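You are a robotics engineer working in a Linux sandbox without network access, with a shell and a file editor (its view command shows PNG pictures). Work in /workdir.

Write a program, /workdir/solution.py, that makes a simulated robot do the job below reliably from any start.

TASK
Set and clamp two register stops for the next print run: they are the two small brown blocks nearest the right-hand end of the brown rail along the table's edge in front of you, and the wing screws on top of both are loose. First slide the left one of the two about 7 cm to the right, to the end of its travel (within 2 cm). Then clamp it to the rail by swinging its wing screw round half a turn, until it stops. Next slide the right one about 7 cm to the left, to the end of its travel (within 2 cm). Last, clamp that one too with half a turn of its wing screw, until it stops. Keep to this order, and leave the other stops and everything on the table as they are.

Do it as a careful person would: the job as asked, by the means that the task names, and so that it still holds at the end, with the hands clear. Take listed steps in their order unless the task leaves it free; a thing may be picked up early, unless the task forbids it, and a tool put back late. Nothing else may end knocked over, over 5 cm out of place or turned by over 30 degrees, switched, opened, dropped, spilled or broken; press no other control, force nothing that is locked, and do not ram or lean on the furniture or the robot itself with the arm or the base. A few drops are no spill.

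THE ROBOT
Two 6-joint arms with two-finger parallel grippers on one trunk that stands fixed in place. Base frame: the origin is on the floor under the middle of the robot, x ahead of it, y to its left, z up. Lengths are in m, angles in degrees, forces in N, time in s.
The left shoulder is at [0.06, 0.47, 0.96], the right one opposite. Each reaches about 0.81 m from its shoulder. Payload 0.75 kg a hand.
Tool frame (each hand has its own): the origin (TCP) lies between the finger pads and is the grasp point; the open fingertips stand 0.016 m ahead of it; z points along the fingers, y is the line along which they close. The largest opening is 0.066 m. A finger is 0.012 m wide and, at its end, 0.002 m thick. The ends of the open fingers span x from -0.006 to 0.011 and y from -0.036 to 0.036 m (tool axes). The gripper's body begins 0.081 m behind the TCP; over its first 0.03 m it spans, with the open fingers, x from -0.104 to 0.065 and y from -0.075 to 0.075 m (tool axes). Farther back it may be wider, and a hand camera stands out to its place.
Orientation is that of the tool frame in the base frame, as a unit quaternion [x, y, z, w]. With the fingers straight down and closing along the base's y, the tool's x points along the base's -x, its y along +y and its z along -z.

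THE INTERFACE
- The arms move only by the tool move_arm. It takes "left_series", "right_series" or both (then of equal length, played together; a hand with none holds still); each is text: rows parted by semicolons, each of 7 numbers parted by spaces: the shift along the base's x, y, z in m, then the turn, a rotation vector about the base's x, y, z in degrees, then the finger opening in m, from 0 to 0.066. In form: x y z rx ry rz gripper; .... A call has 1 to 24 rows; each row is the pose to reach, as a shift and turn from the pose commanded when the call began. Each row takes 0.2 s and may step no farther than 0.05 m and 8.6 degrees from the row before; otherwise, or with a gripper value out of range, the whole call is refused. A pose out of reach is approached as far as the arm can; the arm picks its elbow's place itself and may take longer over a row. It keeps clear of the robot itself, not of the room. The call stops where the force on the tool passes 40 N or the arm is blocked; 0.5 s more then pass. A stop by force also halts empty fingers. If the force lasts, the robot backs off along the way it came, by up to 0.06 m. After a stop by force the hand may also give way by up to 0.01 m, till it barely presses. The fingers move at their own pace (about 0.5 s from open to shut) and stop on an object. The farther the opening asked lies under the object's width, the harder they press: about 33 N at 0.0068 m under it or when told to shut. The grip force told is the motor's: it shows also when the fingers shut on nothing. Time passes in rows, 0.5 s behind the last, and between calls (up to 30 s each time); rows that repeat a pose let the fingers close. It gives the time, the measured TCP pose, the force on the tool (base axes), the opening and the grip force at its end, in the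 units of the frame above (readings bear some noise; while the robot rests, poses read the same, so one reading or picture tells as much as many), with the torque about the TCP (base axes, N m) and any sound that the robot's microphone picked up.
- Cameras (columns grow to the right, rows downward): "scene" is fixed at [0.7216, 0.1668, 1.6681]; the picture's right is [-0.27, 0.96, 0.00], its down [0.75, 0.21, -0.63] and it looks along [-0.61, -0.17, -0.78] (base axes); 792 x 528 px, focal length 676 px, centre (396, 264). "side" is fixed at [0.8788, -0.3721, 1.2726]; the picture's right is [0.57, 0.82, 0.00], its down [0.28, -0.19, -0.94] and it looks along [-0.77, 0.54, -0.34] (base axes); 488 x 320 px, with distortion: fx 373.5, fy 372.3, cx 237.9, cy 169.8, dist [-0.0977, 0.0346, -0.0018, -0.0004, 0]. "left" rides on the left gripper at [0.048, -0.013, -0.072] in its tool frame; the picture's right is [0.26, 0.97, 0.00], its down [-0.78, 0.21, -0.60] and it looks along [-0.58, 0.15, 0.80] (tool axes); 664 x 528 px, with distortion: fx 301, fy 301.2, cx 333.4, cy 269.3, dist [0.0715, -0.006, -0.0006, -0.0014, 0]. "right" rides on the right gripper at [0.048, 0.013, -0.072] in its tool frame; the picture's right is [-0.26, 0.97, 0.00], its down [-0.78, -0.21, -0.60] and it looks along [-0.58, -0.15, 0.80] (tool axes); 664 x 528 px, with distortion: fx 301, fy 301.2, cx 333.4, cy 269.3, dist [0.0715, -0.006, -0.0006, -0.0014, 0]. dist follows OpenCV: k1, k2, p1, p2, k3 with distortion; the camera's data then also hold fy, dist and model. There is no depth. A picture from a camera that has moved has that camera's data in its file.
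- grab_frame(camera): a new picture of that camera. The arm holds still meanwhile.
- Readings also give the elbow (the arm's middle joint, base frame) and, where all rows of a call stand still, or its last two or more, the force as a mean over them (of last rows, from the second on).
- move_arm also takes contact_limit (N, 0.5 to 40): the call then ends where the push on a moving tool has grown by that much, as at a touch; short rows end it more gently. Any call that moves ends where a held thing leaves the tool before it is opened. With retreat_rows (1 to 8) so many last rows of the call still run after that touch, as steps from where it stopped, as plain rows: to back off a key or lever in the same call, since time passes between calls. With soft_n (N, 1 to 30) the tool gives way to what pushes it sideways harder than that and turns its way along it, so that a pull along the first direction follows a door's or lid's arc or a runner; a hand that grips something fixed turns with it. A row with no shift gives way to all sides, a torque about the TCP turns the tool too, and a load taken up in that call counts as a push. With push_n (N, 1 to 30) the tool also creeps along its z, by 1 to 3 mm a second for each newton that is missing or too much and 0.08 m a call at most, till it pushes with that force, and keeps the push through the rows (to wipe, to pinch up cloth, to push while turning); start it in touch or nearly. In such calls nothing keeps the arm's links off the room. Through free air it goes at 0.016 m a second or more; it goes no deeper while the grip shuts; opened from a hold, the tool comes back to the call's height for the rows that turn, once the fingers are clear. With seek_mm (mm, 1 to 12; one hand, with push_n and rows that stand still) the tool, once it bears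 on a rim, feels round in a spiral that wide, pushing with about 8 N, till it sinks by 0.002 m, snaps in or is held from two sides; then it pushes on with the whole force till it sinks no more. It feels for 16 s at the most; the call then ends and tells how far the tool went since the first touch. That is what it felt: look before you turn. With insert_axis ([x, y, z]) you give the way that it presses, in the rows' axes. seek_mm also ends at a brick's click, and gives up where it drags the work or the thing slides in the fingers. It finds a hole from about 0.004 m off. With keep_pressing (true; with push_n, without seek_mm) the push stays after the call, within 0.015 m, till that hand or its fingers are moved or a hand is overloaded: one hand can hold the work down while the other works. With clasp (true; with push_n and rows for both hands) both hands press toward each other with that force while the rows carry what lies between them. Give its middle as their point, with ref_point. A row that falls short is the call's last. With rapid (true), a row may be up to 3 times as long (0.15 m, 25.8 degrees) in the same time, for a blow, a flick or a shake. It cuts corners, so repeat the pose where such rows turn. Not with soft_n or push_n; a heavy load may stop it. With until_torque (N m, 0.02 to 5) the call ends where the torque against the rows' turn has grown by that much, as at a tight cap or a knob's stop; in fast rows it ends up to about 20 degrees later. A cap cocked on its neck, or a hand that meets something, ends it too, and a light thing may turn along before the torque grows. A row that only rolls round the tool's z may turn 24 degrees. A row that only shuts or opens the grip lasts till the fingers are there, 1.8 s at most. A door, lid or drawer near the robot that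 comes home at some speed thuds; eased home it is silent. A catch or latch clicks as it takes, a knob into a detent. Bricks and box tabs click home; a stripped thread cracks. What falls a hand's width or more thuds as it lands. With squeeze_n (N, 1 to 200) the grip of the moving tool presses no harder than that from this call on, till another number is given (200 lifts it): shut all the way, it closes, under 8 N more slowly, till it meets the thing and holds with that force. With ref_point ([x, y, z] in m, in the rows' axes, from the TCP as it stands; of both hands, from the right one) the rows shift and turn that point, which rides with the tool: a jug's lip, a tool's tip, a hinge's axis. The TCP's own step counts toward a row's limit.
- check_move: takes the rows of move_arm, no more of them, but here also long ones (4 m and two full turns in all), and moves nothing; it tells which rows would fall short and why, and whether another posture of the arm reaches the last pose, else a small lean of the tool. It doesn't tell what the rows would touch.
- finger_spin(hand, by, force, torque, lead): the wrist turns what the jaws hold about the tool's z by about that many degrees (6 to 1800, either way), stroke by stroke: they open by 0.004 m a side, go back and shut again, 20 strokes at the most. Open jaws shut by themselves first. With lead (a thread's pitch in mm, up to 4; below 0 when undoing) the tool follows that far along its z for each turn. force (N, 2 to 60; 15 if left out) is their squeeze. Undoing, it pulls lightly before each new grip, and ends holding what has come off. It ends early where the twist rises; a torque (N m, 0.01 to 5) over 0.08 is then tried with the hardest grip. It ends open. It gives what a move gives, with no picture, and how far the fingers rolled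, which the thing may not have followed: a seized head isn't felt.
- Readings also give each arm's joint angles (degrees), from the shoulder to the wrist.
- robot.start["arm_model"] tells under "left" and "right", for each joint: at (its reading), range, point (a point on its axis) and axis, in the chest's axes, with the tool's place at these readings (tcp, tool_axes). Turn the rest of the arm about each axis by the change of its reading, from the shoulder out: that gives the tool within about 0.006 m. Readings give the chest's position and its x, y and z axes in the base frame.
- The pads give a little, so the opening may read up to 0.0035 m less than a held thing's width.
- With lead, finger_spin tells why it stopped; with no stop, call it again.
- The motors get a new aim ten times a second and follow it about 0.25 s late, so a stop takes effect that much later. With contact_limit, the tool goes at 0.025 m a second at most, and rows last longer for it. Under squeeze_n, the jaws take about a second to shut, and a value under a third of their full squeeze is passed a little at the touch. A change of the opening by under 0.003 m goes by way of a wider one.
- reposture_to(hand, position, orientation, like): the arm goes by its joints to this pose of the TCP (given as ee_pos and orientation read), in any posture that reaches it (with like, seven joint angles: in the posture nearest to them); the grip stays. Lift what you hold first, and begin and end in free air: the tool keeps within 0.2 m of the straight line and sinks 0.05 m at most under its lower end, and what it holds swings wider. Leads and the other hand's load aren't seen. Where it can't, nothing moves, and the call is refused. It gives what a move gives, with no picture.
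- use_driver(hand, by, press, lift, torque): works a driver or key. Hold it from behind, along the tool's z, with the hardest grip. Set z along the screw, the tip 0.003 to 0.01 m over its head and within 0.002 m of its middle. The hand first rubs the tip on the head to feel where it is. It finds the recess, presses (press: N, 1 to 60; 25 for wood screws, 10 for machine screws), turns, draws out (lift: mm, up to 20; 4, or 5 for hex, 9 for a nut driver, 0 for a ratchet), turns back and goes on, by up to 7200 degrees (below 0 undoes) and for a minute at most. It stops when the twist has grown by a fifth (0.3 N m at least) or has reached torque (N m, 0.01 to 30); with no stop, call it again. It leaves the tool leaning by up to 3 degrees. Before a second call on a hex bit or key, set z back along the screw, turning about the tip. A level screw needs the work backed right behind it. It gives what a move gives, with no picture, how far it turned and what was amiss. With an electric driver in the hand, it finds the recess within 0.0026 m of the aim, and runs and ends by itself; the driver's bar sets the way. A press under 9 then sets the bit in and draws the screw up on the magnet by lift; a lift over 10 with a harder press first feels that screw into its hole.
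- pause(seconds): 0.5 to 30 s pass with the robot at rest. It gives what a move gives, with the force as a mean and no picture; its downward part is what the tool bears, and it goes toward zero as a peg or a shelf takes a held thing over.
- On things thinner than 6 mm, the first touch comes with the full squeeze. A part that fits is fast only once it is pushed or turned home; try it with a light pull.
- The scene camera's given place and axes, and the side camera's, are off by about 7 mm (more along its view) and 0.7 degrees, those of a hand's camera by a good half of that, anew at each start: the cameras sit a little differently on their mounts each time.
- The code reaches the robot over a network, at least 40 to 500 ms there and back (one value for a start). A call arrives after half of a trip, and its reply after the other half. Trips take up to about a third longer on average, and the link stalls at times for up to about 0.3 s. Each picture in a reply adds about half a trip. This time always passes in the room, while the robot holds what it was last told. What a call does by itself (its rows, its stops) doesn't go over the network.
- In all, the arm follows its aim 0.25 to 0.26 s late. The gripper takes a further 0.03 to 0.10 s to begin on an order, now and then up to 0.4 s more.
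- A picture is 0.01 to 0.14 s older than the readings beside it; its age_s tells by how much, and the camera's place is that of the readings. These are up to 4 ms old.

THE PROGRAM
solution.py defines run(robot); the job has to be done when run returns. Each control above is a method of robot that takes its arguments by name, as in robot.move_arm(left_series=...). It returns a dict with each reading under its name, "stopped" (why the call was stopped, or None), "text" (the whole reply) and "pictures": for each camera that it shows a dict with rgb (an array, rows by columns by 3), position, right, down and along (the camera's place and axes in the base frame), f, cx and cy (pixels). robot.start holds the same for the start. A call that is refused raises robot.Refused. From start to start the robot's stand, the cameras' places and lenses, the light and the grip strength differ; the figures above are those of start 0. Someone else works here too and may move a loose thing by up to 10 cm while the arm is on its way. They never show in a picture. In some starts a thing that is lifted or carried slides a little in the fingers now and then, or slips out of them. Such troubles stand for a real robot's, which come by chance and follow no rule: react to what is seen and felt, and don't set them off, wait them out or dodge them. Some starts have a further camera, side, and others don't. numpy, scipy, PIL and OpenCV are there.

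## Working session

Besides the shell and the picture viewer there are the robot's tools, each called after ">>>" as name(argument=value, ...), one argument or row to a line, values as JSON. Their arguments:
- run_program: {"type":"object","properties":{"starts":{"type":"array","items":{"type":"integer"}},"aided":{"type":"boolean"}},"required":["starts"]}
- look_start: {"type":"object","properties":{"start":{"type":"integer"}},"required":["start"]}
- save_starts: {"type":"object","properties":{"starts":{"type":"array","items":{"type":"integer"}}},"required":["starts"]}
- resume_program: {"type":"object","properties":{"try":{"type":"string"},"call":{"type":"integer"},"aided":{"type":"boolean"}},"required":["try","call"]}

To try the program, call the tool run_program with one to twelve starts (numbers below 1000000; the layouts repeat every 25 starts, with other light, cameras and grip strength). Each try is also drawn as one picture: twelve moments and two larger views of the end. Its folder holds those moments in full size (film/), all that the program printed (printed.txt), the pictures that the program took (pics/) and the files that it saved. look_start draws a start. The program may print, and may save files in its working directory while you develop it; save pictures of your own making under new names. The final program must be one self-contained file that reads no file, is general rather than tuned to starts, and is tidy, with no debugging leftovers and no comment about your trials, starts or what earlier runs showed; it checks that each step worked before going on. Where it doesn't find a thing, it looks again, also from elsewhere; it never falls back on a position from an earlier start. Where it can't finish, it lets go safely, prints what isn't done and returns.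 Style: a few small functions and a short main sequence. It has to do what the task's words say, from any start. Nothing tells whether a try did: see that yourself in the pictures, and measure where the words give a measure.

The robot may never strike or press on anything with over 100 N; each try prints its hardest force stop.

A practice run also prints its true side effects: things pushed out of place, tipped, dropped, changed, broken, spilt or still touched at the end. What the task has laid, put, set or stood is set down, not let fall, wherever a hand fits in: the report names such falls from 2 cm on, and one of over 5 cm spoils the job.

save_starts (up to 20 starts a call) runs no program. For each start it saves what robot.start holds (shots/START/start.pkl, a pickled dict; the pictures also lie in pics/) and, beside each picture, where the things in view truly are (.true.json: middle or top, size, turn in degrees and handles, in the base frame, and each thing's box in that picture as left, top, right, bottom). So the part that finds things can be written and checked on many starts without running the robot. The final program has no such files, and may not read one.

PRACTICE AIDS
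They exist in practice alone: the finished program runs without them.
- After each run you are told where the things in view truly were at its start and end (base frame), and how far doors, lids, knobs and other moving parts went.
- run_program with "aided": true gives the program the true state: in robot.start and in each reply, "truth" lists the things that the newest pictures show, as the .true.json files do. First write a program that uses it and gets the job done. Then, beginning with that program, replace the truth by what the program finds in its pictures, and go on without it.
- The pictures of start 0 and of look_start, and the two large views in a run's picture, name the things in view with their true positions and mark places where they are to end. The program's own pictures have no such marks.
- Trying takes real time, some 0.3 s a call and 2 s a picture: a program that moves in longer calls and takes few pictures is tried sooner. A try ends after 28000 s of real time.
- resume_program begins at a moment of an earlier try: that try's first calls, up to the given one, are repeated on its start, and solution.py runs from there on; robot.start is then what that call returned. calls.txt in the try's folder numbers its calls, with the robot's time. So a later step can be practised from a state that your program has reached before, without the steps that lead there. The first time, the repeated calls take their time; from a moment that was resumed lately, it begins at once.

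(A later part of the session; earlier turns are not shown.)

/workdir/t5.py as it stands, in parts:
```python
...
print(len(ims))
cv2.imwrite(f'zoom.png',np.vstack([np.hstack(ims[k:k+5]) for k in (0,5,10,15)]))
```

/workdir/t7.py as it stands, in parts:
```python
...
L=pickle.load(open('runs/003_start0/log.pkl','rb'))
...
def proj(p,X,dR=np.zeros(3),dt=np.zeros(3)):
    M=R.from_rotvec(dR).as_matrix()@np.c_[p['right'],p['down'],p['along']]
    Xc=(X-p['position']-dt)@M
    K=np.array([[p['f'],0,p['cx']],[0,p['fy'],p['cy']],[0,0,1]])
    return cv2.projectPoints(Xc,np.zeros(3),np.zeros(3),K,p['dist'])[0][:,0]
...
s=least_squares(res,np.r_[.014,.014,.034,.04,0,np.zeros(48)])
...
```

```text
truly, at the end (base frame, m): third near register stop middle [0.443, 0.07, 0.843], slid to -0.03 (shut -0.04, open 0.04); third near wing screw middle [0.438, 0.07, 0.875], turned to 180.0 degrees (shut 0.0, open 180.0); fourth near register stop middle [0.443, -0.43, 0.843], slid to 0.03 (shut -0.04, open 0.04); fourth near wing screw middle [0.438, -0.43, 0.875], turned to 180.0 degrees (shut 0.0, open 180.0); front panel of the fourth station middle [0.698, -0.413, 0.85], its own corners [[0.656, -0.269, 0.85], [0.656, -0.558, 0.85], [0.766, -0.558, 0.85], [0.766, -0.269, 0.85]], 100% lying open; front panel of the third station middle [0.684, 0.044, 0.85], its own corners [[0.637, 0.194, 0.85], [0.645, -0.105, 0.85], [0.753, -0.104, 0.85], [0.753, 0.193, 0.85]], 100% lying open; second near wing screw middle [0.438, 0.497, 0.875], turned to 0.0 degrees (shut 0.0, open 180.0); second near register stop middle [0.443, 0.497, 0.843], slid to 0.0 (shut -0.04, open 0.04); middle panel of the fourth station middle [0.847, -0.403, 0.85], its own corners [[0.807, -0.269, 0.85], [0.803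, -0.548, 0.85], [0.906, -0.534, 0.85], [0.915, -0.262, 0.85]], 100% lying open
truly, parts that move: third near register stop slides from -40 (shut) to 40 (open) mm: -30 at the start, -30 to -30 on the way, -30 at the end; third near wing screw turns from 0 (shut) to 180 (open) degrees: 180 at the start, 180 to 180 on the way, 180 at the end; fourth near register stop slides from -40 (shut) to 40 (open) mm: 30 at the start, 30 to 30 on the way, 30 at the end; fourth near wing screw turns from 0 (shut) to 180 (open) degrees: 180 at the start, 180 to 180 on the way, 180 at the end; second near wing screw turns from 0 (shut) to 180 (open) degrees: 0 at the start, 0 to 0 on the way, 0 at the end; second near register stop slides from -40 (shut) to 40 (open) mm: 0 at the start, 0 to 0 on the way, 0 at the end
, {'name': 'fourth near register stop', 'centre': [0.443, -0.43, 0.843], 'handles': [[0.438, -0.431, 0.854]], 'moves': 'slides', 'axis': [0.0, -1.0, 0.0], 'now': 0.03, 'shut_open': [-0.04, 0.04]}, {'name': 'fourth near wing screw', 'centre': [0.438, -0.43, 0.875], 'handles': [[0.438, -0.43, 0.877]], 'moves': 'turns', 'axis': [0.0, 0.0, 1.0], 'pivot': [0.438, -0.43, 0.85], 'now': 180.0, 'shut_open': [0.0, 180.0]}, {'name': 'front panel of the third station', 'centre': [0.684, 0.044, 0.85], 'corners': [[0.753, -0.104, 0.85], [0.753, 0.193, 0.85], [0.637, 0.194, 0.85], [0.645, -0.105, 0.85]], 'top_z': 0.85, 'own_corners': [[0.637, 0.194, 0.85], [0.645, -0.105, 0.85], [0.753, -0.104, 0.85], [0.753, 0.193, 0.85]], 'lies_open': 1.0}, {'name': 'front panel of the fourth station', 'centre': [0.698, -0.413, 0.85], 'corners': [[0.766, -0.558, 0.85], [0.766, -0.269, 0.85], [0.656, -0.269, 0.85], [0.656, -0.558, 0.85]], 'top_z': 0.85, 'own_corners': [[0.656, -0.269, 0.85], [0.656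, -0.558, 0.85], [0.766, -0.558, 0.85], [0.766, -0.269, 0.85]], 'lies_open': 1.0}, {'name': 'middle panel of the third station', 'centre': [0.844, 0.039, 0.85], 'corners': [[0.91, -0.108, 0.85], [0.916, 0.186, 0.85], [0.802, 0.188, 0.85], [0.799, -0.106, 0.85]], 'top_z': 0.85, 'own_corners': [[0.802, 0.188, 0.85], [0.799, -0.106, 0.85], [0.91, -0.108, 0.85], [0.916, 0.186, 0.85]], 'lies_open': 1.0}, {'name': 'middle panel of the fourth station', 'centre': [0.847, -0.403, 0.85], 'corners': [[0.906, -0.534, 0.85], [0.915, -0.262, 0.85], [0.807, -0.269, 0.85], [0.803, -0.548, 0.85]], 'top_z': 0.85, 'own_corners': [[0.807, -0.269, 0.85], [0.803, -0.548, 0.85], [0.906, -0.534, 0.85], [0.915, -0.262, 0.85]], 'lies_open': 1.0}, {'name': 'second near wing screw', 'centre': [0.438, 0.497, 0.875], 'handles': [[0.438, 0.497, 0.877]], 'moves': 'turns', 'axis': [0.0, 0.0, 1.0], 'pivot': [0.438, 0.497, 0.85], 'now': 0.0, 'shut_open': [0.0, 180.0]}, {'name': 'second near register stop', 'centre': [0.443, 0.497, 0.843], 'handles': [[0.438, 0.496, 0.854]], 'moves': 'slides', 'axis': [0.0, -1.0, 0.0], 'now': 0.0, 'shut_open': [-0.04, 0.04]}], 'pictures': {}}
left go [0.438 0.07  0.92 ] [0.4401, 0.0706, 0.9304] [  0.3   3.4 -89.3] [46.5, 47.9, 0.0, 39.6, -0.2, 95.7, -42.9] None
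left go [0.438 0.07  0.92 ] [0.4371, 0.0717, 0.899] [  0.1   2.7 -90.3] [46.6, 46.3, 0.0, 48.6, -0.2, 87.5, -43.7] None
left go [0.408 0.17  1.075] [0.4116, 0.1628, 1.0826] [ 4.  -0.3 -0.3] [42.5, 26.3, 0.0, 48.4, -3.3, 107.8, 41.1] None

start 11: the program ran to its end; ended at 38 s after 29 calls; force stops 0; side effects: none; picture: runs/005_start11/film.png
truly, at the start (base frame, m): third near register stop middle [0.243, 0.27, 0.843], slid to -0.03 (shut -0.04, open 0.04); third near wing screw middle [0.238, 0.27, 0.875], turned to 180.0 degrees (shut 0.0, open 180.0); fourth near register stop middle [0.243, -0.23, 0.843], slid to 0.03 (shut -0.04, open 0.04); fourth near wing screw middle [0.238, -0.23, 0.875], turned to 180.0 degrees (shut 0.0, open 180.0); front panel of the third station middle [0.484, 0.244, 0.85], its own corners [[0.437, 0.394, 0.85], [0.445, 0.095, 0.85], [0.553, 0.096, 0.85], [0.553, 0.393, 0.85]], 100% lying open; front panel of the fourth station middle [0.498, -0.213, 0.85], its own corners [[0.456, -0.069, 0.85], [0.456, -0.358, 0.85], [0.566, -0.358, 0.85], [0.566, -0.069, 0.85]], 100% lying open; middle panel of the third station middle [0.644, 0.239, 0.85], its own corners [[0.602, 0.388, 0.85], [0.599, 0.094, 0.85], [0.71, 0.092, 0.85], [0.716, 0.386, 0.85]], 100% lying open
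truly, at the end (base frame, m): third near register stop middle [0.243, 0.27, 0.843], slid to -0.03 (shut -0.04, open 0.04); third near wing screw middle [0.238, 0.27, 0.875], turned to 180.0 degrees (shut 0.0, open 180.0); fourth near register stop middle [0.243, -0.23, 0.843], slid to 0.03 (shut -0.04, open 0.04); fourth near wing screw middle [0.238, -0.23, 0.875], turned to 180.0 degrees (shut 0.0, open 180.0); front panel of the fourth station middle [0.498, -0.213, 0.85], its own corners [[0.456, -0.069, 0.85], [0.456, -0.358, 0.85], [0.566, -0.358, 0.85], [0.566, -0.069, 0.85]], 100% lying open; front panel of the third station middle [0.484, 0.244, 0.85], its own corners [[0.437, 0.394, 0.85], [0.445, 0.095, 0.85], [0.553, 0.096, 0.85], [0.553, 0.393, 0.85]], 100% lying open; second near wing screw middle [0.238, 0.697, 0.875], turned to 0.0 degrees (shut 0.0, open 180.0); second near register stop middle [0.243, 0.697, 0.843], slid to 0.0 (shut -0.04, open 0.04); middle panel of the fourth station middle [0.647, -0.203, 0.85], its own corners [[0.607, -0.069, 0.85], [0.603, -0.348, 0.85], [0.706, -0.334, 0.85], [0.715, -0.062, 0.85]], 100% lying open
truly, parts that move: third near register stop slides from -40 (shut) to 40 (open) mm: -30 at the start, -30 to -30 on the way, -30 at the end; third near wing screw turns from 0 (shut) to 180 (open) degrees: 180 at the start, 180 to 180 on the way, 180 at the end; fourth near register stop slides from -40 (shut) to 40 (open) mm: 30 at the start, 30 to 30 on the way, 30 at the end; fourth near wing screw turns from 0 (shut) to 180 (open) degrees: 180 at the start, 180 to 180 on the way, 180 at the end; second near register stop slides from -40 (shut) to 40 (open) mm: 0 at the start, 0 to 0 on the way, 0 at the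 end; second near wing screw turns from 0 (shut) to 180 (open) degrees: 0 at the start, 0 to 0 on the way, 0 at the end
0.0, 180.0]}, {'name': 'fourth near register stop', 'centre': [0.243, -0.23, 0.843], 'handles': [[0.238, -0.231, 0.854]], 'moves': 'slides', 'axis': [0.0, -1.0, 0.0], 'now': 0.03, 'shut_open': [-0.04, 0.04]}, {'name': 'fourth near wing screw', 'centre': [0.238, -0.23, 0.875], 'handles': [[0.238, -0.23, 0.877]], 'moves': 'turns', 'axis': [0.0, 0.0, 1.0], 'pivot': [0.238, -0.23, 0.85], 'now': 180.0, 'shut_open': [0.0, 180.0]}, {'name': 'front panel of the third station', 'centre': [0.484, 0.244, 0.85], 'corners': [[0.553, 0.096, 0.85], [0.553, 0.393, 0.85], [0.437, 0.394, 0.85], [0.445, 0.095, 0.85]], 'top_z': 0.85, 'own_corners': [[0.437, 0.394, 0.85], [0.445, 0.095, 0.85], [0.553, 0.096, 0.85], [0.553, 0.393, 0.85]], 'lies_open': 1.0}, {'name': 'front panel of the fourth station', 'centre': [0.498, -0.213, 0.85], 'corners': [[0.566, -0.358, 0.85], [0.566, -0.069, 0.85], [0.456, -0.069, 0.85], [0.456, -0.358, 0.85]], 'top_z': 0.85, 'own_corners': [[0.456, -0.069, 0.85], [0.456, -0.358, 0.85], [0.566, -0.358, 0.85], [0.566, -0.069, 0.85]], 'lies_open': 1.0}, {'name': 'middle panel of the third station', 'centre': [0.644, 0.239, 0.85], 'corners': [[0.71, 0.092, 0.85], [0.716, 0.386, 0.85], [0.602, 0.388, 0.85], [0.599, 0.094, 0.85]], 'top_z': 0.85, 'own_corners': [[0.602, 0.388, 0.85], [0.599, 0.094, 0.85], [0.71, 0.092, 0.85], [0.716, 0.386, 0.85]], 'lies_open': 1.0}, {'name': 'middle panel of the fourth station', 'centre': [0.647, -0.203, 0.85], 'corners': [[0.706, -0.334, 0.85], [0.715, -0.062, 0.85], [0.607, -0.069, 0.85], [0.603, -0.348, 0.85]], 'top_z': 0.85, 'own_corners': [[0.607, -0.069, 0.85], [0.603, -0.348, 0.85], [0.706, -0.334, 0.85], [0.715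, -0.062, 0.85]], 'lies_open': 1.0}, {'name': 'second near wing screw', 'centre': [0.238, 0.697, 0.875], 'handles': [[0.238, 0.697, 0.877]], 'moves': 'turns', 'axis': [0.0, 0.0, 1.0], 'pivot': [0.238, 0.697, 0.85], 'now': 0.0, 'shut_open': [0.0, 180.0]}, {'name': 'second near register stop', 'centre': [0.243, 0.697, 0.843], 'handles': [[0.238, 0.696, 0.854]], 'moves': 'slides', 'axis': [0.0, -1.0, 0.0], 'now': 0.0, 'shut_open': [-0.04, 0.04]}], 'pictures': {}}
left go [0.238 0.27  0.92 ] [0.2386, 0.2703, 0.9197] [  0.4  -0.  126.5] [48.1, -9.9, 0.0, 129.1, 0.1, 61.1, 174.6] None
left go [0.238 0.27  0.92 ] [0.2395, 0.271, 0.9198] [  0.4  -0.  126.8] [47.9, -9.9, 0.0, 129.1, 0.1, 61.1, 174.6] None
left go [0.208 0.37  1.075] [0.2109, 0.3658, 1.072] [0.8 2.2 1. ] [33.9, -31.8, 0.0, 117.0, 0.6, 97.1, 35.0] None

start 17: the program ran to its end; ended at 52 s after 29 calls; force stops 0; side effects: none; picture: runs/005_start17/film.png
truly, at the start (base frame, m): third near register stop middle [0.243, 0.27, 0.843], slid to -0.03 (shut -0.04, open 0.04); third near wing screw middle [0.238, 0.27, 0.875], turned to 180.0 degrees (shut 0.0, open 180.0); fourth near register stop middle [0.243, -0.23, 0.843], slid to 0.03 (shut -0.04, open 0.04); fourth near wing screw middle [0.238, -0.23, 0.875], turned to 180.0 degrees (shut 0.0, open 180.0); front panel of the third station middle [0.484, 0.243, 0.85], its own corners [[0.437, 0.394, 0.85], [0.445, 0.095, 0.85], [0.553, 0.096, 0.85], [0.554, 0.393, 0.85]], 100% lying open; front panel of the fourth station middle [0.498, -0.213, 0.85], its own corners [[0.456, -0.069, 0.85], [0.456, -0.358, 0.85], [0.565, -0.358, 0.85], [0.566, -0.069, 0.85]], 100% lying open
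truly, at the end (base frame, m): third near register stop middle [0.243, 0.27, 0.843], slid to -0.03 (shut -0.04, open 0.04); third near wing screw middle [0.238, 0.27, 0.875], turned to 180.0 degrees (shut 0.0, open 180.0); fourth near register stop middle [0.243, -0.23, 0.843], slid to 0.03 (shut -0.04, open 0.04); fourth near wing screw middle [0.238, -0.23, 0.875], turned to 180.0 degrees (shut 0.0, open 180.0); front panel of the third station middle [0.484, 0.243, 0.85], its own corners [[0.437, 0.394, 0.85], [0.445, 0.095, 0.85], [0.553, 0.096, 0.85], [0.554, 0.393, 0.85]], 100% lying open; second near wing screw middle [0.238, 0.697, 0.875], turned to 0.0 degrees (shut 0.0, open 180.0); front panel of the fourth station middle [0.498, -0.213, 0.85], its own corners [[0.456, -0.069, 0.85], [0.456, -0.358, 0.85], [0.565, -0.358, 0.85], [0.566, -0.069, 0.85]], 100% lying open; second near register stop middle [0.243, 0.697, 0.843], slid to 0.0 (shut -0.04, open 0.04)
truly, parts that move: third near register stop slides from -40 (shut) to 40 (open) mm: -30 at the start, -30 to -30 on the way, -30 at the end; third near wing screw turns from 0 (shut) to 180 (open) degrees: 180 at the start, 180 to 180 on the way, 180 at the end; fourth near register stop slides from -40 (shut) to 40 (open) mm: 30 at the start, 30 to 30 on the way, 30 at the end; fourth near wing screw turns from 0 (shut) to 180 (open) degrees: 180 at the start, 180 to 180 on the way, 180 at the end; second near register stop slides from -40 (shut) to 40 (open) mm: 0 at the start, 0 to 0 on the way, 0 at the end; second near wing screw turns from 0 (shut) to 180 (open) degrees: 0 at the start, 0 to 0 on the way, 0 at the end
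 'handles': [[0.238, 0.269, 0.854]], 'moves': 'slides', 'axis': [0.0, -1.0, 0.0], 'now': -0.03, 'shut_open': [-0.04, 0.04]}, {'name': 'third near wing screw', 'centre': [0.238, 0.27, 0.875], 'handles': [[0.238, 0.27, 0.877]], 'moves': 'turns', 'axis': [0.0, 0.0, 1.0], 'pivot': [0.238, 0.27, 0.85], 'now': 180.0, 'shut_open': [0.0, 180.0]}, {'name': 'fourth near register stop', 'centre': [0.243, -0.23, 0.843], 'handles': [[0.238, -0.231, 0.854]], 'moves': 'slides', 'axis': [0.0, -1.0, 0.0], 'now': 0.03, 'shut_open': [-0.04, 0.04]}, {'name': 'fourth near wing screw', 'centre': [0.238, -0.23, 0.875], 'handles': [[0.238, -0.23, 0.877]], 'moves': 'turns', 'axis': [0.0, 0.0, 1.0], 'pivot': [0.238, -0.23, 0.85], 'now': 180.0, 'shut_open': [0.0, 180.0]}, {'name': 'front panel of the third station', 'centre': [0.484, 0.243, 0.85], 'corners': [[0.553, 0.096, 0.85], [0.554, 0.393, 0.85], [0.437, 0.394, 0.85], [0.445, 0.095, 0.85]], 'top_z': 0.85, 'own_corners': [[0.437, 0.394, 0.85], [0.445, 0.095, 0.85], [0.553, 0.096, 0.85], [0.554, 0.393, 0.85]], 'lies_open': 1.0}, {'name': 'front panel of the fourth station', 'centre': [0.498, -0.213, 0.85], 'corners': [[0.565, -0.358, 0.85], [0.566, -0.069, 0.85], [0.456, -0.069, 0.85], [0.456, -0.358, 0.85]], 'top_z': 0.85, 'own_corners': [[0.456, -0.069, 0.85], [0.456, -0.358, 0.85], [0.565, -0.358, 0.85], [0.566, -0.069, 0.85]], 'lies_open': 1.0}, {'name': 'middle panel of the third station', 'centre': [0.644, 0.239, 0.85], 'corners': [[0.71, 0.092, 0.85], [0.716, 0.386, 0.85], [0.602, 0.388, 0.85], [0.599, 0.094, 0.85]], 'top_z': 0.85, 'own_corners': [[0.602, 0.388, 0.85], [0.599, 0.094, 0.85], [0.71, 0.092, 0.85], [0.716, 0.386, 0.85]], 'lies_open': 1.0}, {'name': 'second near wing screw', 'centre': [0.238, 0.697, 0.875], 'handles': [[0.238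, 0.697, 0.877]], 'moves': 'turns', 'axis': [0.0, 0.0, 1.0], 'pivot': [0.238, 0.697, 0.85], 'now': 0.0, 'shut_open': [0.0, 180.0]}, {'name': 'second near register stop', 'centre': [0.243, 0.697, 0.843], 'handles': [[0.238, 0.696, 0.854]], 'moves': 'slides', 'axis': [0.0, -1.0, 0.0], 'now': 0.0, 'shut_open': [-0.04, 0.04]}], 'pictures': {}}
left go [0.238 0.27  0.92 ] [0.2375, 0.2708, 0.9171] [  0.6  -0.1 127.3] [48.3, -9.8, 0.0, 129.6, 0.0, 60.6, 175.5] None
left go [0.238 0.27  0.92 ] [0.2395, 0.2724, 0.9182] [  0.7   0.1 128.2] [47.5, -9.8, 0.0, 129.3, 0.4, 60.9, 175.4] None
left go [0.208 0.37  1.075] [0.2106, 0.367, 1.0707] [1.  2.3 0.2] [33.8, -31.8, 0.0, 117.3, 0.5, 97.1, 34.0] None

start 18: the program ran to its end; ended at 48 s after 29 calls; force stops 0; side effects: none; picture: runs/005_start18/film.png
truly, at the start (base frame, m): third near register stop middle [0.293, 0.12, 0.843], slid to -0.03 (shut -0.04, open 0.04); third near wing screw middle [0.288, 0.12, 0.875], turned to 180.0 degrees (shut 0.0, open 180.0); fourth near register stop middle [0.293, -0.38, 0.843], slid to 0.03 (shut -0.04, open 0.04); fourth near wing screw middle [0.288, -0.38, 0.875], turned to 180.0 degrees (shut 0.0, open 180.0); second near wing screw middle [0.288, 0.547, 0.875], turned to 0.0 degrees (shut 0.0, open 180.0); second near register stop middle [0.293, 0.547, 0.843], slid to 0.0 (shut -0.04, open 0.04); wide squeegee middle [0.38, 0.646, 0.895], turned -91.0 degrees; front panel of the fourth station middle [0.548, -0.363, 0.85], its own corners [[0.506, -0.219, 0.85], [0.506, -0.508, 0.85], [0.616, -0.508, 0.85], [0.616, -0.219, 0.85]], 100% lying open
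truly, at the end (base frame, m): third near register stop middle [0.293, 0.12, 0.843], slid to -0.03 (shut -0.04, open 0.04); third near wing screw middle [0.288, 0.12, 0.875], turned to 180.0 degrees (shut 0.0, open 180.0); fourth near register stop middle [0.293, -0.38, 0.843], slid to 0.03 (shut -0.04, open 0.04); fourth near wing screw middle [0.288, -0.38, 0.875], turned to 180.0 degrees (shut 0.0, open 180.0); front panel of the fourth station middle [0.548, -0.363, 0.85], its own corners [[0.506, -0.219, 0.85], [0.506, -0.508, 0.85], [0.616, -0.508, 0.85], [0.616, -0.219, 0.85]], 100% lying open; front panel of the third station middle [0.534, 0.094, 0.85], its own corners [[0.487, 0.244, 0.85], [0.495, -0.055, 0.85], [0.603, -0.054, 0.85], [0.603, 0.243, 0.85]], 100% lying open; second near wing screw middle [0.288, 0.547, 0.875], turned to 0.0 degrees (shut 0.0, open 180.0); second near register stop middle [0.293, 0.547, 0.843], slid to 0.0 (shut -0.04, open 0.04); middle panel of the fourth station middle [0.697, -0.353, 0.85], its own corners [[0.657, -0.219, 0.85], [0.653, -0.498, 0.85], [0.756, -0.484, 0.85], [0.765, -0.212, 0.85]], 100% lying open
truly, parts that move: third near register stop slides from -40 (shut) to 40 (open) mm: -30 at the start, -30 to -30 on the way, -30 at the end; third near wing screw turns from 0 (shut) to 180 (open) degrees: 180 at the start, 180 to 180 on the way, 180 at the end; fourth near register stop slides from -40 (shut) to 40 (open) mm: 30 at the start, 30 to 30 on the way, 30 at the end; fourth near wing screw turns from 0 (shut) to 180 (open) degrees: 180 at the start, 180 to 180 on the way, 180 at the end; second near wing screw turns from 0 (shut) to 180 (open) degrees: 0 at the start, 0 to 0 on the way, 0 at the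 end; second near register stop slides from -40 (shut) to 40 (open) mm: 0 at the start, 0 to 0 on the way, 0 at the end
80.0]}, {'name': 'fourth near register stop', 'centre': [0.293, -0.38, 0.843], 'handles': [[0.288, -0.381, 0.854]], 'moves': 'slides', 'axis': [0.0, -1.0, 0.0], 'now': 0.03, 'shut_open': [-0.04, 0.04]}, {'name': 'fourth near wing screw', 'centre': [0.288, -0.38, 0.875], 'handles': [[0.288, -0.38, 0.877]], 'moves': 'turns', 'axis': [0.0, 0.0, 1.0], 'pivot': [0.288, -0.38, 0.85], 'now': 180.0, 'shut_open': [0.0, 180.0]}, {'name': 'front panel of the third station', 'centre': [0.534, 0.094, 0.85], 'corners': [[0.603, -0.054, 0.85], [0.603, 0.243, 0.85], [0.487, 0.244, 0.85], [0.495, -0.055, 0.85]], 'top_z': 0.85, 'own_corners': [[0.487, 0.244, 0.85], [0.495, -0.055, 0.85], [0.603, -0.054, 0.85], [0.603, 0.243, 0.85]], 'lies_open': 1.0}, {'name': 'front panel of the fourth station', 'centre': [0.548, -0.363, 0.85], 'corners': [[0.616, -0.508, 0.85], [0.616, -0.219, 0.85], [0.506, -0.219, 0.85], [0.506, -0.508, 0.85]], 'top_z': 0.85, 'own_corners': [[0.506, -0.219, 0.85], [0.506, -0.508, 0.85], [0.616, -0.508, 0.85], [0.616, -0.219, 0.85]], 'lies_open': 1.0}, {'name': 'middle panel of the third station', 'centre': [0.694, 0.089, 0.85], 'corners': [[0.76, -0.058, 0.85], [0.766, 0.236, 0.85], [0.652, 0.238, 0.85], [0.649, -0.056, 0.85]], 'top_z': 0.85, 'own_corners': [[0.652, 0.238, 0.85], [0.649, -0.056, 0.85], [0.76, -0.058, 0.85], [0.766, 0.236, 0.85]], 'lies_open': 1.0}, {'name': 'middle panel of the fourth station', 'centre': [0.697, -0.353, 0.85], 'corners': [[0.756, -0.484, 0.85], [0.765, -0.212, 0.85], [0.657, -0.219, 0.85], [0.653, -0.498, 0.85]], 'top_z': 0.85, 'own_corners': [[0.657, -0.219, 0.85], [0.653, -0.498, 0.85], [0.756, -0.484, 0.85], [0.765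, -0.212, 0.85]], 'lies_open': 1.0}, {'name': 'second near wing screw', 'centre': [0.288, 0.547, 0.875], 'handles': [[0.288, 0.547, 0.877]], 'moves': 'turns', 'axis': [0.0, 0.0, 1.0], 'pivot': [0.288, 0.547, 0.85], 'now': 0.0, 'shut_open': [0.0, 180.0]}, {'name': 'second near register stop', 'centre': [0.293, 0.547, 0.843], 'handles': [[0.288, 0.546, 0.854]], 'moves': 'slides', 'axis': [0.0, -1.0, 0.0], 'now': 0.0, 'shut_open': [-0.04, 0.04]}], 'pictures': {}}
left go [0.288 0.12  0.92 ] [0.2888, 0.1206, 0.919] [  0.1  -0.6 117.7] [57.0, 16.1, 0.0, 96.0, -0.5, 68.1, 174.8] None
left go [0.288 0.12  0.92 ] [0.2893, 0.1207, 0.919] [ -0.   -0.4 117.8] [56.9, 16.1, 0.0, 96.0, -0.4, 68.0, 174.8] None
left go [0.258 0.22  1.075] [0.2605, 0.2158, 1.0686] [1.9 2.2 0.8] [51.4, -4.9, 0.0, 94.1, 0.6, 93.6, 52.2] None

start 23: the program ran to its end; ended at 43 s after 29 calls; force stops 0; side effects: none; picture: runs/005_start23/film.png
truly, at the start (base frame, m): third near register stop middle [0.293, 0.12, 0.843], slid to -0.03 (shut -0.04, open 0.04); third near wing screw middle [0.288, 0.12, 0.875], turned to 180.0 degrees (shut 0.0, open 180.0); fourth near register stop middle [0.293, -0.38, 0.843], slid to 0.03 (shut -0.04, open 0.04); fourth near wing screw middle [0.288, -0.38, 0.875], turned to 180.0 degrees (shut 0.0, open 180.0); second near wing screw middle [0.288, 0.547, 0.875], turned to 0.0 degrees (shut 0.0, open 180.0); second near register stop middle [0.293, 0.547, 0.843], slid to 0.0 (shut -0.04, open 0.04); wide squeegee middle [0.38, 0.646, 0.895], turned -91.0 degrees; front panel of the fourth station middle [0.548, -0.363, 0.85], its own corners [[0.506, -0.219, 0.85], [0.506, -0.508, 0.85], [0.616, -0.508, 0.85], [0.616, -0.219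, 0.85]], 100% lying open
truly, at the end (base frame, m): third near register stop middle [0.293, 0.12, 0.843], slid to -0.03 (shut -0.04, open 0.04); third near wing screw middle [0.288, 0.12, 0.875], turned to 180.0 degrees (shut 0.0, open 180.0); fourth near register stop middle [0.293, -0.38, 0.843], slid to 0.03 (shut -0.04, open 0.04); fourth near wing screw middle [0.288, -0.38, 0.875], turned to 180.0 degrees (shut 0.0, open 180.0); front panel of the third station middle [0.534, 0.094, 0.85], its own corners [[0.487, 0.244, 0.85], [0.495, -0.055, 0.85], [0.603, -0.054, 0.85], [0.603, 0.243, 0.85]], 100% lying open; second near wing screw middle [0.288, 0.547, 0.875], turned to 0.0 degrees (shut 0.0, open 180.0); front panel of the fourth station middle [0.548, -0.363, 0.85], its own corners [[0.506, -0.219, 0.85], [0.506, -0.508, 0.85], [0.616, -0.508, 0.85], [0.616, -0.219, 0.85]], 100% lying open; second near register stop middle [0.293, 0.547, 0.843], slid to 0.0 (shut -0.04, open 0.04)
truly, parts that move: third near register stop slides from -40 (shut) to 40 (open) mm: -30 at the start, -30 to -30 on the way, -30 at the end; third near wing screw turns from 0 (shut) to 180 (open) degrees: 180 at the start, 180 to 180 on the way, 180 at the end; fourth near register stop slides from -40 (shut) to 40 (open) mm: 30 at the start, 30 to 30 on the way, 30 at the end; fourth near wing screw turns from 0 (shut) to 180 (open) degrees: 180 at the start, 180 to 180 on the way, 180 at the end; second near wing screw turns from 0 (shut) to 180 (open) degrees: 0 at the start, 0 to 0 on the way, 0 at the end; second near register stop slides from -40 (shut) to 40 (open) mm: 0 at the start, 0 to 0 on the way, 0 at the end
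les': [[0.288, 0.119, 0.854]], 'moves': 'slides', 'axis': [0.0, -1.0, 0.0], 'now': -0.03, 'shut_open': [-0.04, 0.04]}, {'name': 'third near wing screw', 'centre': [0.288, 0.12, 0.875], 'handles': [[0.288, 0.12, 0.877]], 'moves': 'turns', 'axis': [0.0, 0.0, 1.0], 'pivot': [0.288, 0.12, 0.85], 'now': 180.0, 'shut_open': [0.0, 180.0]}, {'name': 'fourth near register stop', 'centre': [0.293, -0.38, 0.843], 'handles': [[0.288, -0.381, 0.854]], 'moves': 'slides', 'axis': [0.0, -1.0, 0.0], 'now': 0.03, 'shut_open': [-0.04, 0.04]}, {'name': 'fourth near wing screw', 'centre': [0.288, -0.38, 0.875], 'handles': [[0.288, -0.38, 0.877]], 'moves': 'turns', 'axis': [0.0, 0.0, 1.0], 'pivot': [0.288, -0.38, 0.85], 'now': 180.0, 'shut_open': [0.0, 180.0]}, {'name': 'front panel of the third station', 'centre': [0.534, 0.094, 0.85], 'corners': [[0.603, -0.054, 0.85], [0.603, 0.243, 0.85], [0.487, 0.244, 0.85], [0.495, -0.055, 0.85]], 'top_z': 0.85, 'own_corners': [[0.487, 0.244, 0.85], [0.495, -0.055, 0.85], [0.603, -0.054, 0.85], [0.603, 0.243, 0.85]], 'lies_open': 1.0}, {'name': 'front panel of the fourth station', 'centre': [0.548, -0.363, 0.85], 'corners': [[0.616, -0.508, 0.85], [0.616, -0.219, 0.85], [0.506, -0.219, 0.85], [0.506, -0.508, 0.85]], 'top_z': 0.85, 'own_corners': [[0.506, -0.219, 0.85], [0.506, -0.508, 0.85], [0.616, -0.508, 0.85], [0.616, -0.219, 0.85]], 'lies_open': 1.0}, {'name': 'middle panel of the third station', 'centre': [0.694, 0.089, 0.85], 'corners': [[0.76, -0.058, 0.85], [0.766, 0.236, 0.85], [0.652, 0.238, 0.85], [0.649, -0.056, 0.85]], 'top_z': 0.85, 'own_corners': [[0.652, 0.238, 0.85], [0.649, -0.056, 0.85], [0.76, -0.058, 0.85], [0.766, 0.236, 0.85]], 'lies_open': 1.0}, {'name': 'second near wing screw', 'centre': [0.288, 0.547, 0.875], 'handles': [[0.288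, 0.547, 0.877]], 'moves': 'turns', 'axis': [0.0, 0.0, 1.0], 'pivot': [0.288, 0.547, 0.85], 'now': 0.0, 'shut_open': [0.0, 180.0]}, {'name': 'second near register stop', 'centre': [0.293, 0.547, 0.843], 'handles': [[0.288, 0.546, 0.854]], 'moves': 'slides', 'axis': [0.0, -1.0, 0.0], 'now': 0.0, 'shut_open': [-0.04, 0.04]}], 'pictures': {}}
left go [0.288 0.12  0.92 ] [0.2874, 0.1218, 0.9172] [  0.4  -0.6 118. ] [57.0, 16.1, 0.0, 96.3, -0.2, 68.1, 175.0] None
left go [0.288 0.12  0.92 ] [0.2884, 0.122, 0.9175] [  0.6  -0.4 118.1] [56.8, 16.2, 0.0, 96.3, -0.2, 68.1, 175.0] None
left go [0.258 0.22  1.075] [0.2609, 0.2162, 1.0667] [1.8 2.4 0.7] [51.2, -4.8, 0.0, 94.4, 0.7, 93.4, 51.8] None

start 7: the program ran to its end; ended at 44 s after 29 calls; force stops 0; side effects: none; picture: runs/005_start7/film.png
truly, at the start (base frame, m): third near register stop middle [0.343, 0.27, 0.843], slid to -0.03 (shut -0.04, open 0.04); third near wing screw middle [0.338, 0.27, 0.875], turned to 180.0 degrees (shut 0.0, open 180.0); fourth near register stop middle [0.343, -0.23, 0.843], slid to 0.03 (shut -0.04, open 0.04); fourth near wing screw middle [0.338, -0.23, 0.875], turned to 180.0 degrees (shut 0.0, open 180.0); front panel of the third station middle [0.584, 0.244, 0.85], its own corners [[0.537, 0.394, 0.85], [0.545, 0.095, 0.85], [0.653, 0.096, 0.85], [0.653, 0.393, 0.85]], 100% lying open; front panel of the fourth station middle [0.598, -0.213, 0.85], its own corners [[0.556, -0.069, 0.85], [0.556, -0.358, 0.85], [0.666, -0.358, 0.85], [0.666, -0.069, 0.85]], 100% lying open
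truly, at the end (base frame, m): third near register stop middle [0.343, 0.27, 0.843], slid to -0.03 (shut -0.04, open 0.04); third near wing screw middle [0.338, 0.27, 0.875], turned to 180.0 degrees (shut 0.0, open 180.0); fourth near register stop middle [0.343, -0.23, 0.843], slid to 0.03 (shut -0.04, open 0.04); fourth near wing screw middle [0.338, -0.23, 0.875], turned to 180.0 degrees (shut 0.0, open 180.0); front panel of the third station middle [0.584, 0.244, 0.85], its own corners [[0.537, 0.394, 0.85], [0.545, 0.095, 0.85], [0.653, 0.096, 0.85], [0.653, 0.393, 0.85]], 100% lying open; second near wing screw middle [0.338, 0.697, 0.875], turned to 0.0 degrees (shut 0.0, open 180.0); front panel of the fourth station middle [0.598, -0.213, 0.85], its own corners [[0.556, -0.069, 0.85], [0.556, -0.358, 0.85], [0.666, -0.358, 0.85], [0.666, -0.069, 0.85]], 100% lying open; second near register stop middle [0.343, 0.697, 0.843], slid to 0.0 (shut -0.04, open 0.04)
truly, parts that move: third near register stop slides from -40 (shut) to 40 (open) mm: -30 at the start, -30 to -30 on the way, -30 at the end; third near wing screw turns from 0 (shut) to 180 (open) degrees: 180 at the start, 180 to 180 on the way, 180 at the end; fourth near register stop slides from -40 (shut) to 40 (open) mm: 30 at the start, 30 to 30 on the way, 30 at the end; fourth near wing screw turns from 0 (shut) to 180 (open) degrees: 180 at the start, 180 to 180 on the way, 180 at the end; second near register stop slides from -40 (shut) to 40 (open) mm: 0 at the start, 0 to 0 on the way, 0 at the end; second near wing screw turns from 0 (shut) to 180 (open) degrees: 0 at the start, 0 to 0 on the way, 0 at the end
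handles': [[0.338, 0.269, 0.854]], 'moves': 'slides', 'axis': [0.0, -1.0, 0.0], 'now': -0.03, 'shut_open': [-0.04, 0.04]}, {'name': 'third near wing screw', 'centre': [0.338, 0.27, 0.875], 'handles': [[0.338, 0.27, 0.877]], 'moves': 'turns', 'axis': [0.0, 0.0, 1.0], 'pivot': [0.338, 0.27, 0.85], 'now': 180.0, 'shut_open': [0.0, 180.0]}, {'name': 'fourth near register stop', 'centre': [0.343, -0.23, 0.843], 'handles': [[0.338, -0.231, 0.854]], 'moves': 'slides', 'axis': [0.0, -1.0, 0.0], 'now': 0.03, 'shut_open': [-0.04, 0.04]}, {'name': 'fourth near wing screw', 'centre': [0.338, -0.23, 0.875], 'handles': [[0.338, -0.23, 0.877]], 'moves': 'turns', 'axis': [0.0, 0.0, 1.0], 'pivot': [0.338, -0.23, 0.85], 'now': 180.0, 'shut_open': [0.0, 180.0]}, {'name': 'front panel of the third station', 'centre': [0.584, 0.244, 0.85], 'corners': [[0.653, 0.096, 0.85], [0.653, 0.393, 0.85], [0.537, 0.394, 0.85], [0.545, 0.095, 0.85]], 'top_z': 0.85, 'own_corners': [[0.537, 0.394, 0.85], [0.545, 0.095, 0.85], [0.653, 0.096, 0.85], [0.653, 0.393, 0.85]], 'lies_open': 1.0}, {'name': 'front panel of the fourth station', 'centre': [0.598, -0.213, 0.85], 'corners': [[0.666, -0.358, 0.85], [0.666, -0.069, 0.85], [0.556, -0.069, 0.85], [0.556, -0.358, 0.85]], 'top_z': 0.85, 'own_corners': [[0.556, -0.069, 0.85], [0.556, -0.358, 0.85], [0.666, -0.358, 0.85], [0.666, -0.069, 0.85]], 'lies_open': 1.0}, {'name': 'middle panel of the third station', 'centre': [0.744, 0.239, 0.85], 'corners': [[0.81, 0.092, 0.85], [0.816, 0.386, 0.85], [0.702, 0.388, 0.85], [0.699, 0.094, 0.85]], 'top_z': 0.85, 'own_corners': [[0.702, 0.388, 0.85], [0.699, 0.094, 0.85], [0.81, 0.092, 0.85], [0.816, 0.386, 0.85]], 'lies_open': 1.0}, {'name': 'second near wing screw', 'centre': [0.338, 0.697, 0.875], 'handles': [[0.338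, 0.697, 0.877]], 'moves': 'turns', 'axis': [0.0, 0.0, 1.0], 'pivot': [0.338, 0.697, 0.85], 'now': 0.0, 'shut_open': [0.0, 180.0]}, {'name': 'second near register stop', 'centre': [0.343, 0.697, 0.843], 'handles': [[0.338, 0.696, 0.854]], 'moves': 'slides', 'axis': [0.0, -1.0, 0.0], 'now': 0.0, 'shut_open': [-0.04, 0.04]}], 'pictures': {}}
left go [0.338 0.27  0.92 ] [0.339, 0.2709, 0.9237] [ -0.4   2.2 -89.5] [35.5, 4.0, 0.0, 112.1, 0.0, 65.9, -54.0] None
left go [0.338 0.27  0.92 ] [0.3394, 0.268, 0.9175] [  0.1   0.5 -90.2] [35.9, 4.0, 0.0, 113.4, -0.2, 63.1, -54.1] None
left go [0.308 0.37  1.075] [0.3094, 0.3681, 1.0688] [ 1.5  0.8 -0.8] [23.0, -16.1, 0.0, 105.4, -1.1, 92.1, 22.2] None
```

```bash
cd /workdir; ls runs; cat runs/*_start5/printed.txt runs/*_start11/printed.txt | cut -c1-600
```

```text
003_start0
004_start0
005_start11
005_start17
005_start18
005_start2
005_start23
005_start5
005_start7
005_start8
right go [np.float64(0.40800000000000003), -0.55, 1.15] [0.4074, -0.5495, 1.1515] [ 0.3  0.  -0.1] [-13.0, 2.3, 0.0, 69.4, 0.2, 108.3, -12.9] None
right go [ 0.438 -0.43   0.995] [0.4381, -0.4312, 0.9985] [ 0.  -0.7  0.2] [5.9, 4.5, 0.0, 96.2, 0.0, 78.6, 5.7] None
right go [ 0.438 -0.43   0.92 ] [0.4378, -0.4292, 0.9207] [-0.2  0.1  0.1] [6.2, 9.4, 0.0, 105.3, -0.2, 65.4, 6.2] None
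right go [ 0.438 -0.43   0.92 ] [0.4374, -0.429, 0.9186] [-0.1  0.   0.1] [6.2, 9.5, 0.0, 105.8, -0.1, 64.8, 6.1] None
right go [ 0.438 -0.43   0.92 ] [0.4359, -0.4313, 0.917] [ 0.9  0.8 89.5] [5.8, 9.9, 0.0, 105.4, 0.2, 65.7, -83.9] None
right go [ 0.438 -0.43   0.92 ] [0.4376, -0.4307, 0.917] [ 0.5  0.5 90.2] [6.0, 10.0, 0.0, 105.4, 0.0, 65.2, -84.2] None
right go [ 0.438 -0.43   0.92 ] [0.4374, -0.4288, 0.9212] [  -2.     1.1 -179.6] [5.8, 10.0, 0.0, 104.5, 0.9, 66.6, -174.9] None
right go [ 0.438 -0.43   0.92 ] [0.4371, -0.4282, 0.9213] [  -2.     0.7 -179.4] [6.0, 10.0, 0.0, 104.5, 0.7, 66.7, -174.9] None
right go [ 0.408 -0.53   1.075] [0.4372, -0.4277, 0.9216] [  -2.     0.4 -179.1] [6.2, 10.0, 0.0, 104.4, 0.5, 66.8, -175.0] None
left go [0.438 0.07  0.995] [0.437, 0.0712, 0.9936] [ 0.3 -0.1  0.1] [46.7, 46.1, 0.0, 30.7, -0.3, 103.4, 46.8] None
left go [0.438 0.07  0.92 ] [0.4369, 0.0709, 0.9055] [1.5 0.9 0.1] [46.8, 45.4, 0.0, 48.9, -0.4, 87.4, 46.9] None
left go [0.438 0.07  0.92 ] [0.4373, 0.0701, 0.9116] [ 0.7  0.6 -0.5] [46.7, 44.8, 0.0, 48.9, 0.0, 87.2, 46.3] None
left go [0.438 0.07  0.92 ] [0.4393, 0.0696, 0.9415] [ 0.6 -3.8 90.1] [47.8, 45.0, 0.0, 43.0, -3.4, 92.8, 137.7] None
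left go [0.438 0.07  0.92 ] [0.4375, 0.0688, 0.9169] [ 0.8 -0.6 90.2] [46.9, 44.8, 0.0, 47.9, -0.4, 88.0, 137.0] None
{'stopped': None, 'text': 'left hand would fall short: row 1, 2, 3 (row 1: the arm is stretched; short by 0.019 m and 0.0 degrees; no clear posture reaches the last pose from here; it does with the tool turned by [-10.0, -28.0, 0.0] degrees about the base axes)', 'left hand would fall short': 'row 1, 2, 3 (row 1: the arm is stretched; short by 0.019 m and 0.0 degrees; no clear posture reaches the last pose from here; it does with the tool turned by [-10.0, -28.0, 0.0] degrees about the base axes)', 'truth': [{'name': 'third near register stop', 'centre': [0.443, 0.07, 0.843], 'handles': [[0.43
left go [0.438 0.07  0.92 ] [0.4379, 0.0707, 0.9149] [  0.9  -1.3 128.4] [46.8, 44.8, 0.0, 48.3, -0.6, 87.9, 175.2] None
left go [0.438 0.07  0.92 ] [0.438, 0.0707, 0.9149] [  0.9  -1.3 128.4] [46.8, 44.8, 0.0, 48.2, -0.6, 87.9, 175.2] None
left go [0.408 0.17  1.075] [0.4138, 0.1659, 1.0656] [2.1 3.9 0.6] [40.2, 26.8, 0.0, 50.9, 1.1, 106.6, 41.0] None
right go [np.float64(0.208), -0.55, 1.15] [0.2062, -0.5509, 1.1559] [ 1.1 -0.2 -0.2] [-30.2, -32.4, 0.0, 100.8, 1.1, 112.0, -29.6] None
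right go [ 0.238 -0.23   0.995] [0.2363, -0.2344, 0.9937] [-0.7  0.3  0.1] [53.2, -10.1, 0.0, 114.1, 0.0, 76.9, 53.1] None
right go [ 0.238 -0.23   0.92 ] [0.2409, -0.2268, 0.9248] [ 0.3 -0.6  0. ] [53.5, -4.6, 0.0, 122.3, -0.2, 61.7, 53.5] None
right go [ 0.238 -0.23   0.92 ] [0.2377, -0.2294, 0.9198] [ 0.  -0.2  0. ] [53.6, -4.6, 0.0, 123.3, -0.1, 61.2, 53.6] None
right go [ 0.238 -0.23   0.92 ] [0.2373, -0.2316, 0.9178] [-0.1  0.8 89.8] [53.4, -4.2, 0.0, 123.3, 0.0, 61.6, -36.6] None
right go [ 0.238 -0.23   0.92 ] [0.2372, -0.2316, 0.9178] [-0.1  0.8 90.3] [53.4, -4.2, 0.0, 123.3, 0.0, 61.6, -36.9] None
right go [ 0.238 -0.23   0.92 ] [0.2357, -0.2293, 0.9203] [  -2.    -1.  -131.3] [53.7, -3.6, 0.0, 122.1, 0.2, 63.2, -175.1] None
right go [ 0.238 -0.23   0.92 ] [0.2353, -0.2285, 0.9205] [  -1.4   -1.6 -130.2] [54.4, -3.6, 0.0, 122.1, -0.6, 63.1, -175.1] None
right go [ 0.208 -0.33   1.075] [0.2345, -0.228, 0.9204] [  -1.4   -1.9 -129.9] [54.6, -3.6, 0.0, 122.1, -0.7, 63.2, -175.1] None
left go [0.238 0.27  0.995] [0.2371, 0.2697, 0.996] [ 0.3  0.2 -0.1] [48.6, -15.6, 0.0, 118.9, 0.0, 77.2, 48.5] None
left go [0.238 0.27  0.92 ] [0.2374, 0.2711, 0.9269] [-1.1 -1.  -0.1] [48.2, -12.1, 0.0, 129.7, 0.2, 60.8, 48.0] None
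left go [0.238 0.27  0.92 ] [0.2369, 0.2715, 0.9175] [0.2 0.2 0.2] [48.2, -10.0, 0.0, 129.7, 0.1, 60.6, 48.4] None
left go [0.238 0.27  0.92 ] [0.2375, 0.2726, 0.9181] [ 0.6 -0.5 89.7] [48.4, -10.0, 0.0, 129.5, -0.5, 61.0, 138.3] None
left go [0.238 0.27  0.92 ] [0.2376, 0.2712, 0.919] [ 0.5 -0.5 90.2] [48.5, -10.0, 0.0, 129.3, -0.5, 61.1, 138.8] None
{'stopped': None, 'text': 'every row is in reach', 'every row is in reach': '', 'truth': [{'name': 'third near register stop', 'centre': [0.243, 0.27, 0.843], 'handles': [[0.238, 0.269, 0.854]], 'moves': 'slides', 'axis': [0.0, -1.0, 0.0], 'now': -0.03, 'shut_open': [-0.04, 0.04]}, {'name': 'third near wing screw', 'centre': [0.238, 0.27, 0.875], 'handles': [[0.238, 0.27, 0.877]], 'moves': 'turns', 'axis': [0.0, 0.0, 1.0], 'pivot': [0.238, 0.27, 0.85], 'now': 180.0, 'shut_open': [0.0, 180.0]}, {'name': 'fourth near register stop', 'centre': [0.243, -0.23, 0.843], 'handles': [[0.238, -0.231, 0.
left go [0.238 0.27  0.92 ] [0.2386, 0.2703, 0.9197] [  0.4  -0.  126.5] [48.1, -9.9, 0.0, 129.1, 0.1, 61.1, 174.6] None
left go [0.238 0.27  0.92 ] [0.2395, 0.271, 0.9198] [  0.4  -0.  126.8] [47.9, -9.9, 0.0, 129.1, 0.1, 61.1, 174.6] None
left go [0.208 0.37  1.075] [0.2109, 0.3658, 1.072] [0.8 2.2 1. ] [33.9, -31.8, 0.0, 117.0, 0.6, 97.1, 35.0] None
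```

```bash
cd /workdir; sed -i 's/^W=0.014/W=0.015/; /^for k in range(20)/d' t7.py; cat >> t7.py <<'E'
from scipy.ndimage import map_coordinates
xs=np.arange(-0.05,0.075,0.00025);zs=np.arange(-0.07,0.012,0.00025)
X,Z=np.meshgrid(xs,zs)
acc=[]
for i,k in enumerate(obs):
    h_,p,yaw,st,r=L[k];pic=r['pictures'][h_]
    O=np.array([p[0],p[1],0.862])
    g=np.log(pic['rgb'].astype(float).mean(2)+15)
    v=0
    ys=[-0.03,-0.035,0.03,0.035] if yaw in(0,45) else ([-0.035,-0.04,-0.045] if yaw==90 else [0.035,0.04,0.045])
    for y in ys:
        uv=proj(pic,np.c_[X.ravel(),0*X.ravel()+y,Z.ravel()]+O,s.x[5+6*i:8+6*i],s.x[8+6*i:11+6*i])
        v=v+map_coordinates(g,uv.T[::-1],order=1).reshape(X.shape)/len(ys)
    acc.append(np.abs(np.gradient(v,axis=1)))
A=np.exp(np.mean(np.log(np.array(acc)+0.01),0))
im=cv2.resize((255*np.clip(A/A.max(),0,1)**0.7).astype(np.uint8)[::-1],None,fx=2,fy=2)
im=cv2.cvtColor(im,cv2.COLOR_GRAY2BGR)
for x in np.arange(-50,75,10): cv2.putText(im,str(x),(int((x+50)*8),15),0,0.4,(0,255,255));cv2.line(im,(int((x+50)*8),0),(int((x+50)*8),8),(0,255,255))
for z in np.arange(-60,12,10): cv2.putText(im,str(z),(0,int((12-z)*8)),0,0.4,(0,255,255));cv2.line(im,(0,int((12-z)*8)),(8,int((12-z)*8)),(0,255,255))
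cv2.imwrite('zoom.png',im)
from scipy.ndimage import maximum_filter
m=(A==maximum_filter(A,(25,9)))&(A>0.2*A.max())
for a,b in zip(*np.nonzero(m)): print('%.4f %.4f %.3f'%(xs[b],zs[a],A[a,b]))
E
python3 t7.py
```

```text
[0.0138 0.0138 0.0342 0.0507 0.0009] 0.6309133791844685
2 [ 0.0836  1.0833 -3.4904] [-0.0075 -0.0017  0.0169]
3 [-0.4435  2.438  -2.0182] [ 0.0021 -0.0072  0.0187]
4 [-1.7884 -0.3962 -2.6512] [ 0.0021 -0.0017  0.0174]
8 [ 2.5137  1.411  -3.5556] [-0.0017  0.0041  0.0188]
12 [-0.2857  1.431  -3.1844] [-0.0013  0.0009  0.0101]
13 [-0.1318  1.8392 -3.2852] [-0.0034 -0.003   0.0118]
14 [-1.9829  1.7759 -3.387 ] [-0.0014 -0.0024  0.0106]
18 [ 0.5419 -0.1892 -3.7278] [ 0.0037 -0.0019  0.0087]
-0.0165 -0.0648 0.074
0.0580 -0.0633 0.064
0.0435 -0.0612 0.077
0.0160 -0.0520 0.108
-0.0210 -0.0502 0.103
-0.0157 -0.0502 0.143
0.0478 -0.0442 0.075
0.0615 -0.0430 0.067
0.0163 -0.0390 0.067
-0.0180 -0.0372 0.070
0.0428 -0.0357 0.090
0.0293 -0.0335 0.084
0.0583 -0.0297 0.084
-0.0202 -0.0272 0.078
0.0380 -0.0267 0.083
-0.0157 -0.0262 0.063
0.0545 -0.0242 0.064
0.0573 -0.0240 0.081
0.0520 -0.0205 0.068
0.0343 -0.0200 0.080
0.0195 -0.0177 0.078
0.0470 -0.0125 0.085
-0.0152 -0.0110 0.081
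0.0273 -0.0070 0.314
0.0160 -0.0057 0.212
0.0115 0.0035 0.065
-0.0190 0.0045 0.076
-0.0055 0.0063 0.067
0.0060 0.0115 0.063
0.0073 0.0118 0.071
0.0163 0.0118 0.107
```

View /workdir/zoom.png

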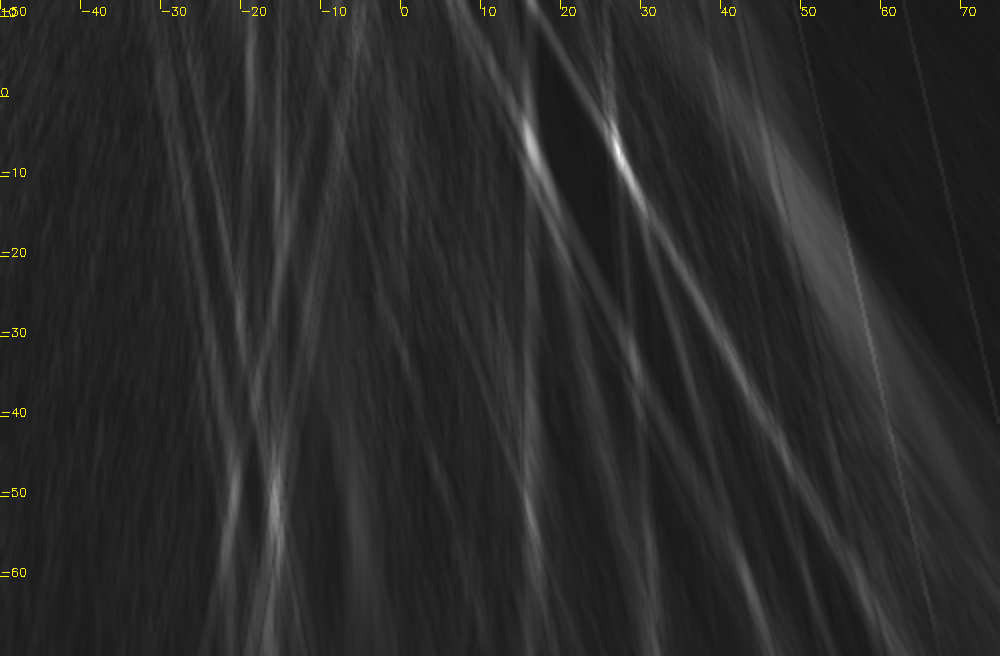

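```bash
cd /workdir; cat > t8.py <<'E'
import pickle,numpy as np,cv2,glob
from scipy.spatial.transform import Rotation as R
rows=[]
for hand in ['left','right']:
  ims=[]
  for d in ['005_start2','005_start11','005_start17']:
    L=pickle.load(open(f'runs/{d}/log.pkl','rb'))
    for h,tag,st,r in L:
        if h==hand and tag==('fingers' if h=='left' else 'survey'):
            p=r['pictures'][h]
            im=(255*(p['rgb'][:,:,::-1]/255.)**0.55).astype(np.uint8).copy()
            Rt=R.from_quat(st[h+'_orientation']).as_matrix()
            X=np.array([[x,y,z] for x in(-.006,.006) for y in(-.033,.033) for z in (.016,)])@Rt.T+st[h+'_ee_pos']
            Xc=(X-p['position'])@np.c_[p['right'],p['down'],p['along']]
            K=np.array([[p['f'],0,p['cx']],[0,p['fy'],p['cy']],[0,0,1]])
            for u in cv2.projectPoints(Xc,np.zeros(3),np.zeros(3),K,p['dist'])[0][:,0]: cv2.circle(im,tuple(u.round().astype(int)),2,(0,0,255),-1)
            ims.append(im)
  rows.append(np.hstack(ims))
cv2.imwrite('zoom.png',np.vstack(rows))
E
python3 t8.py
```

```text
(no output)
```

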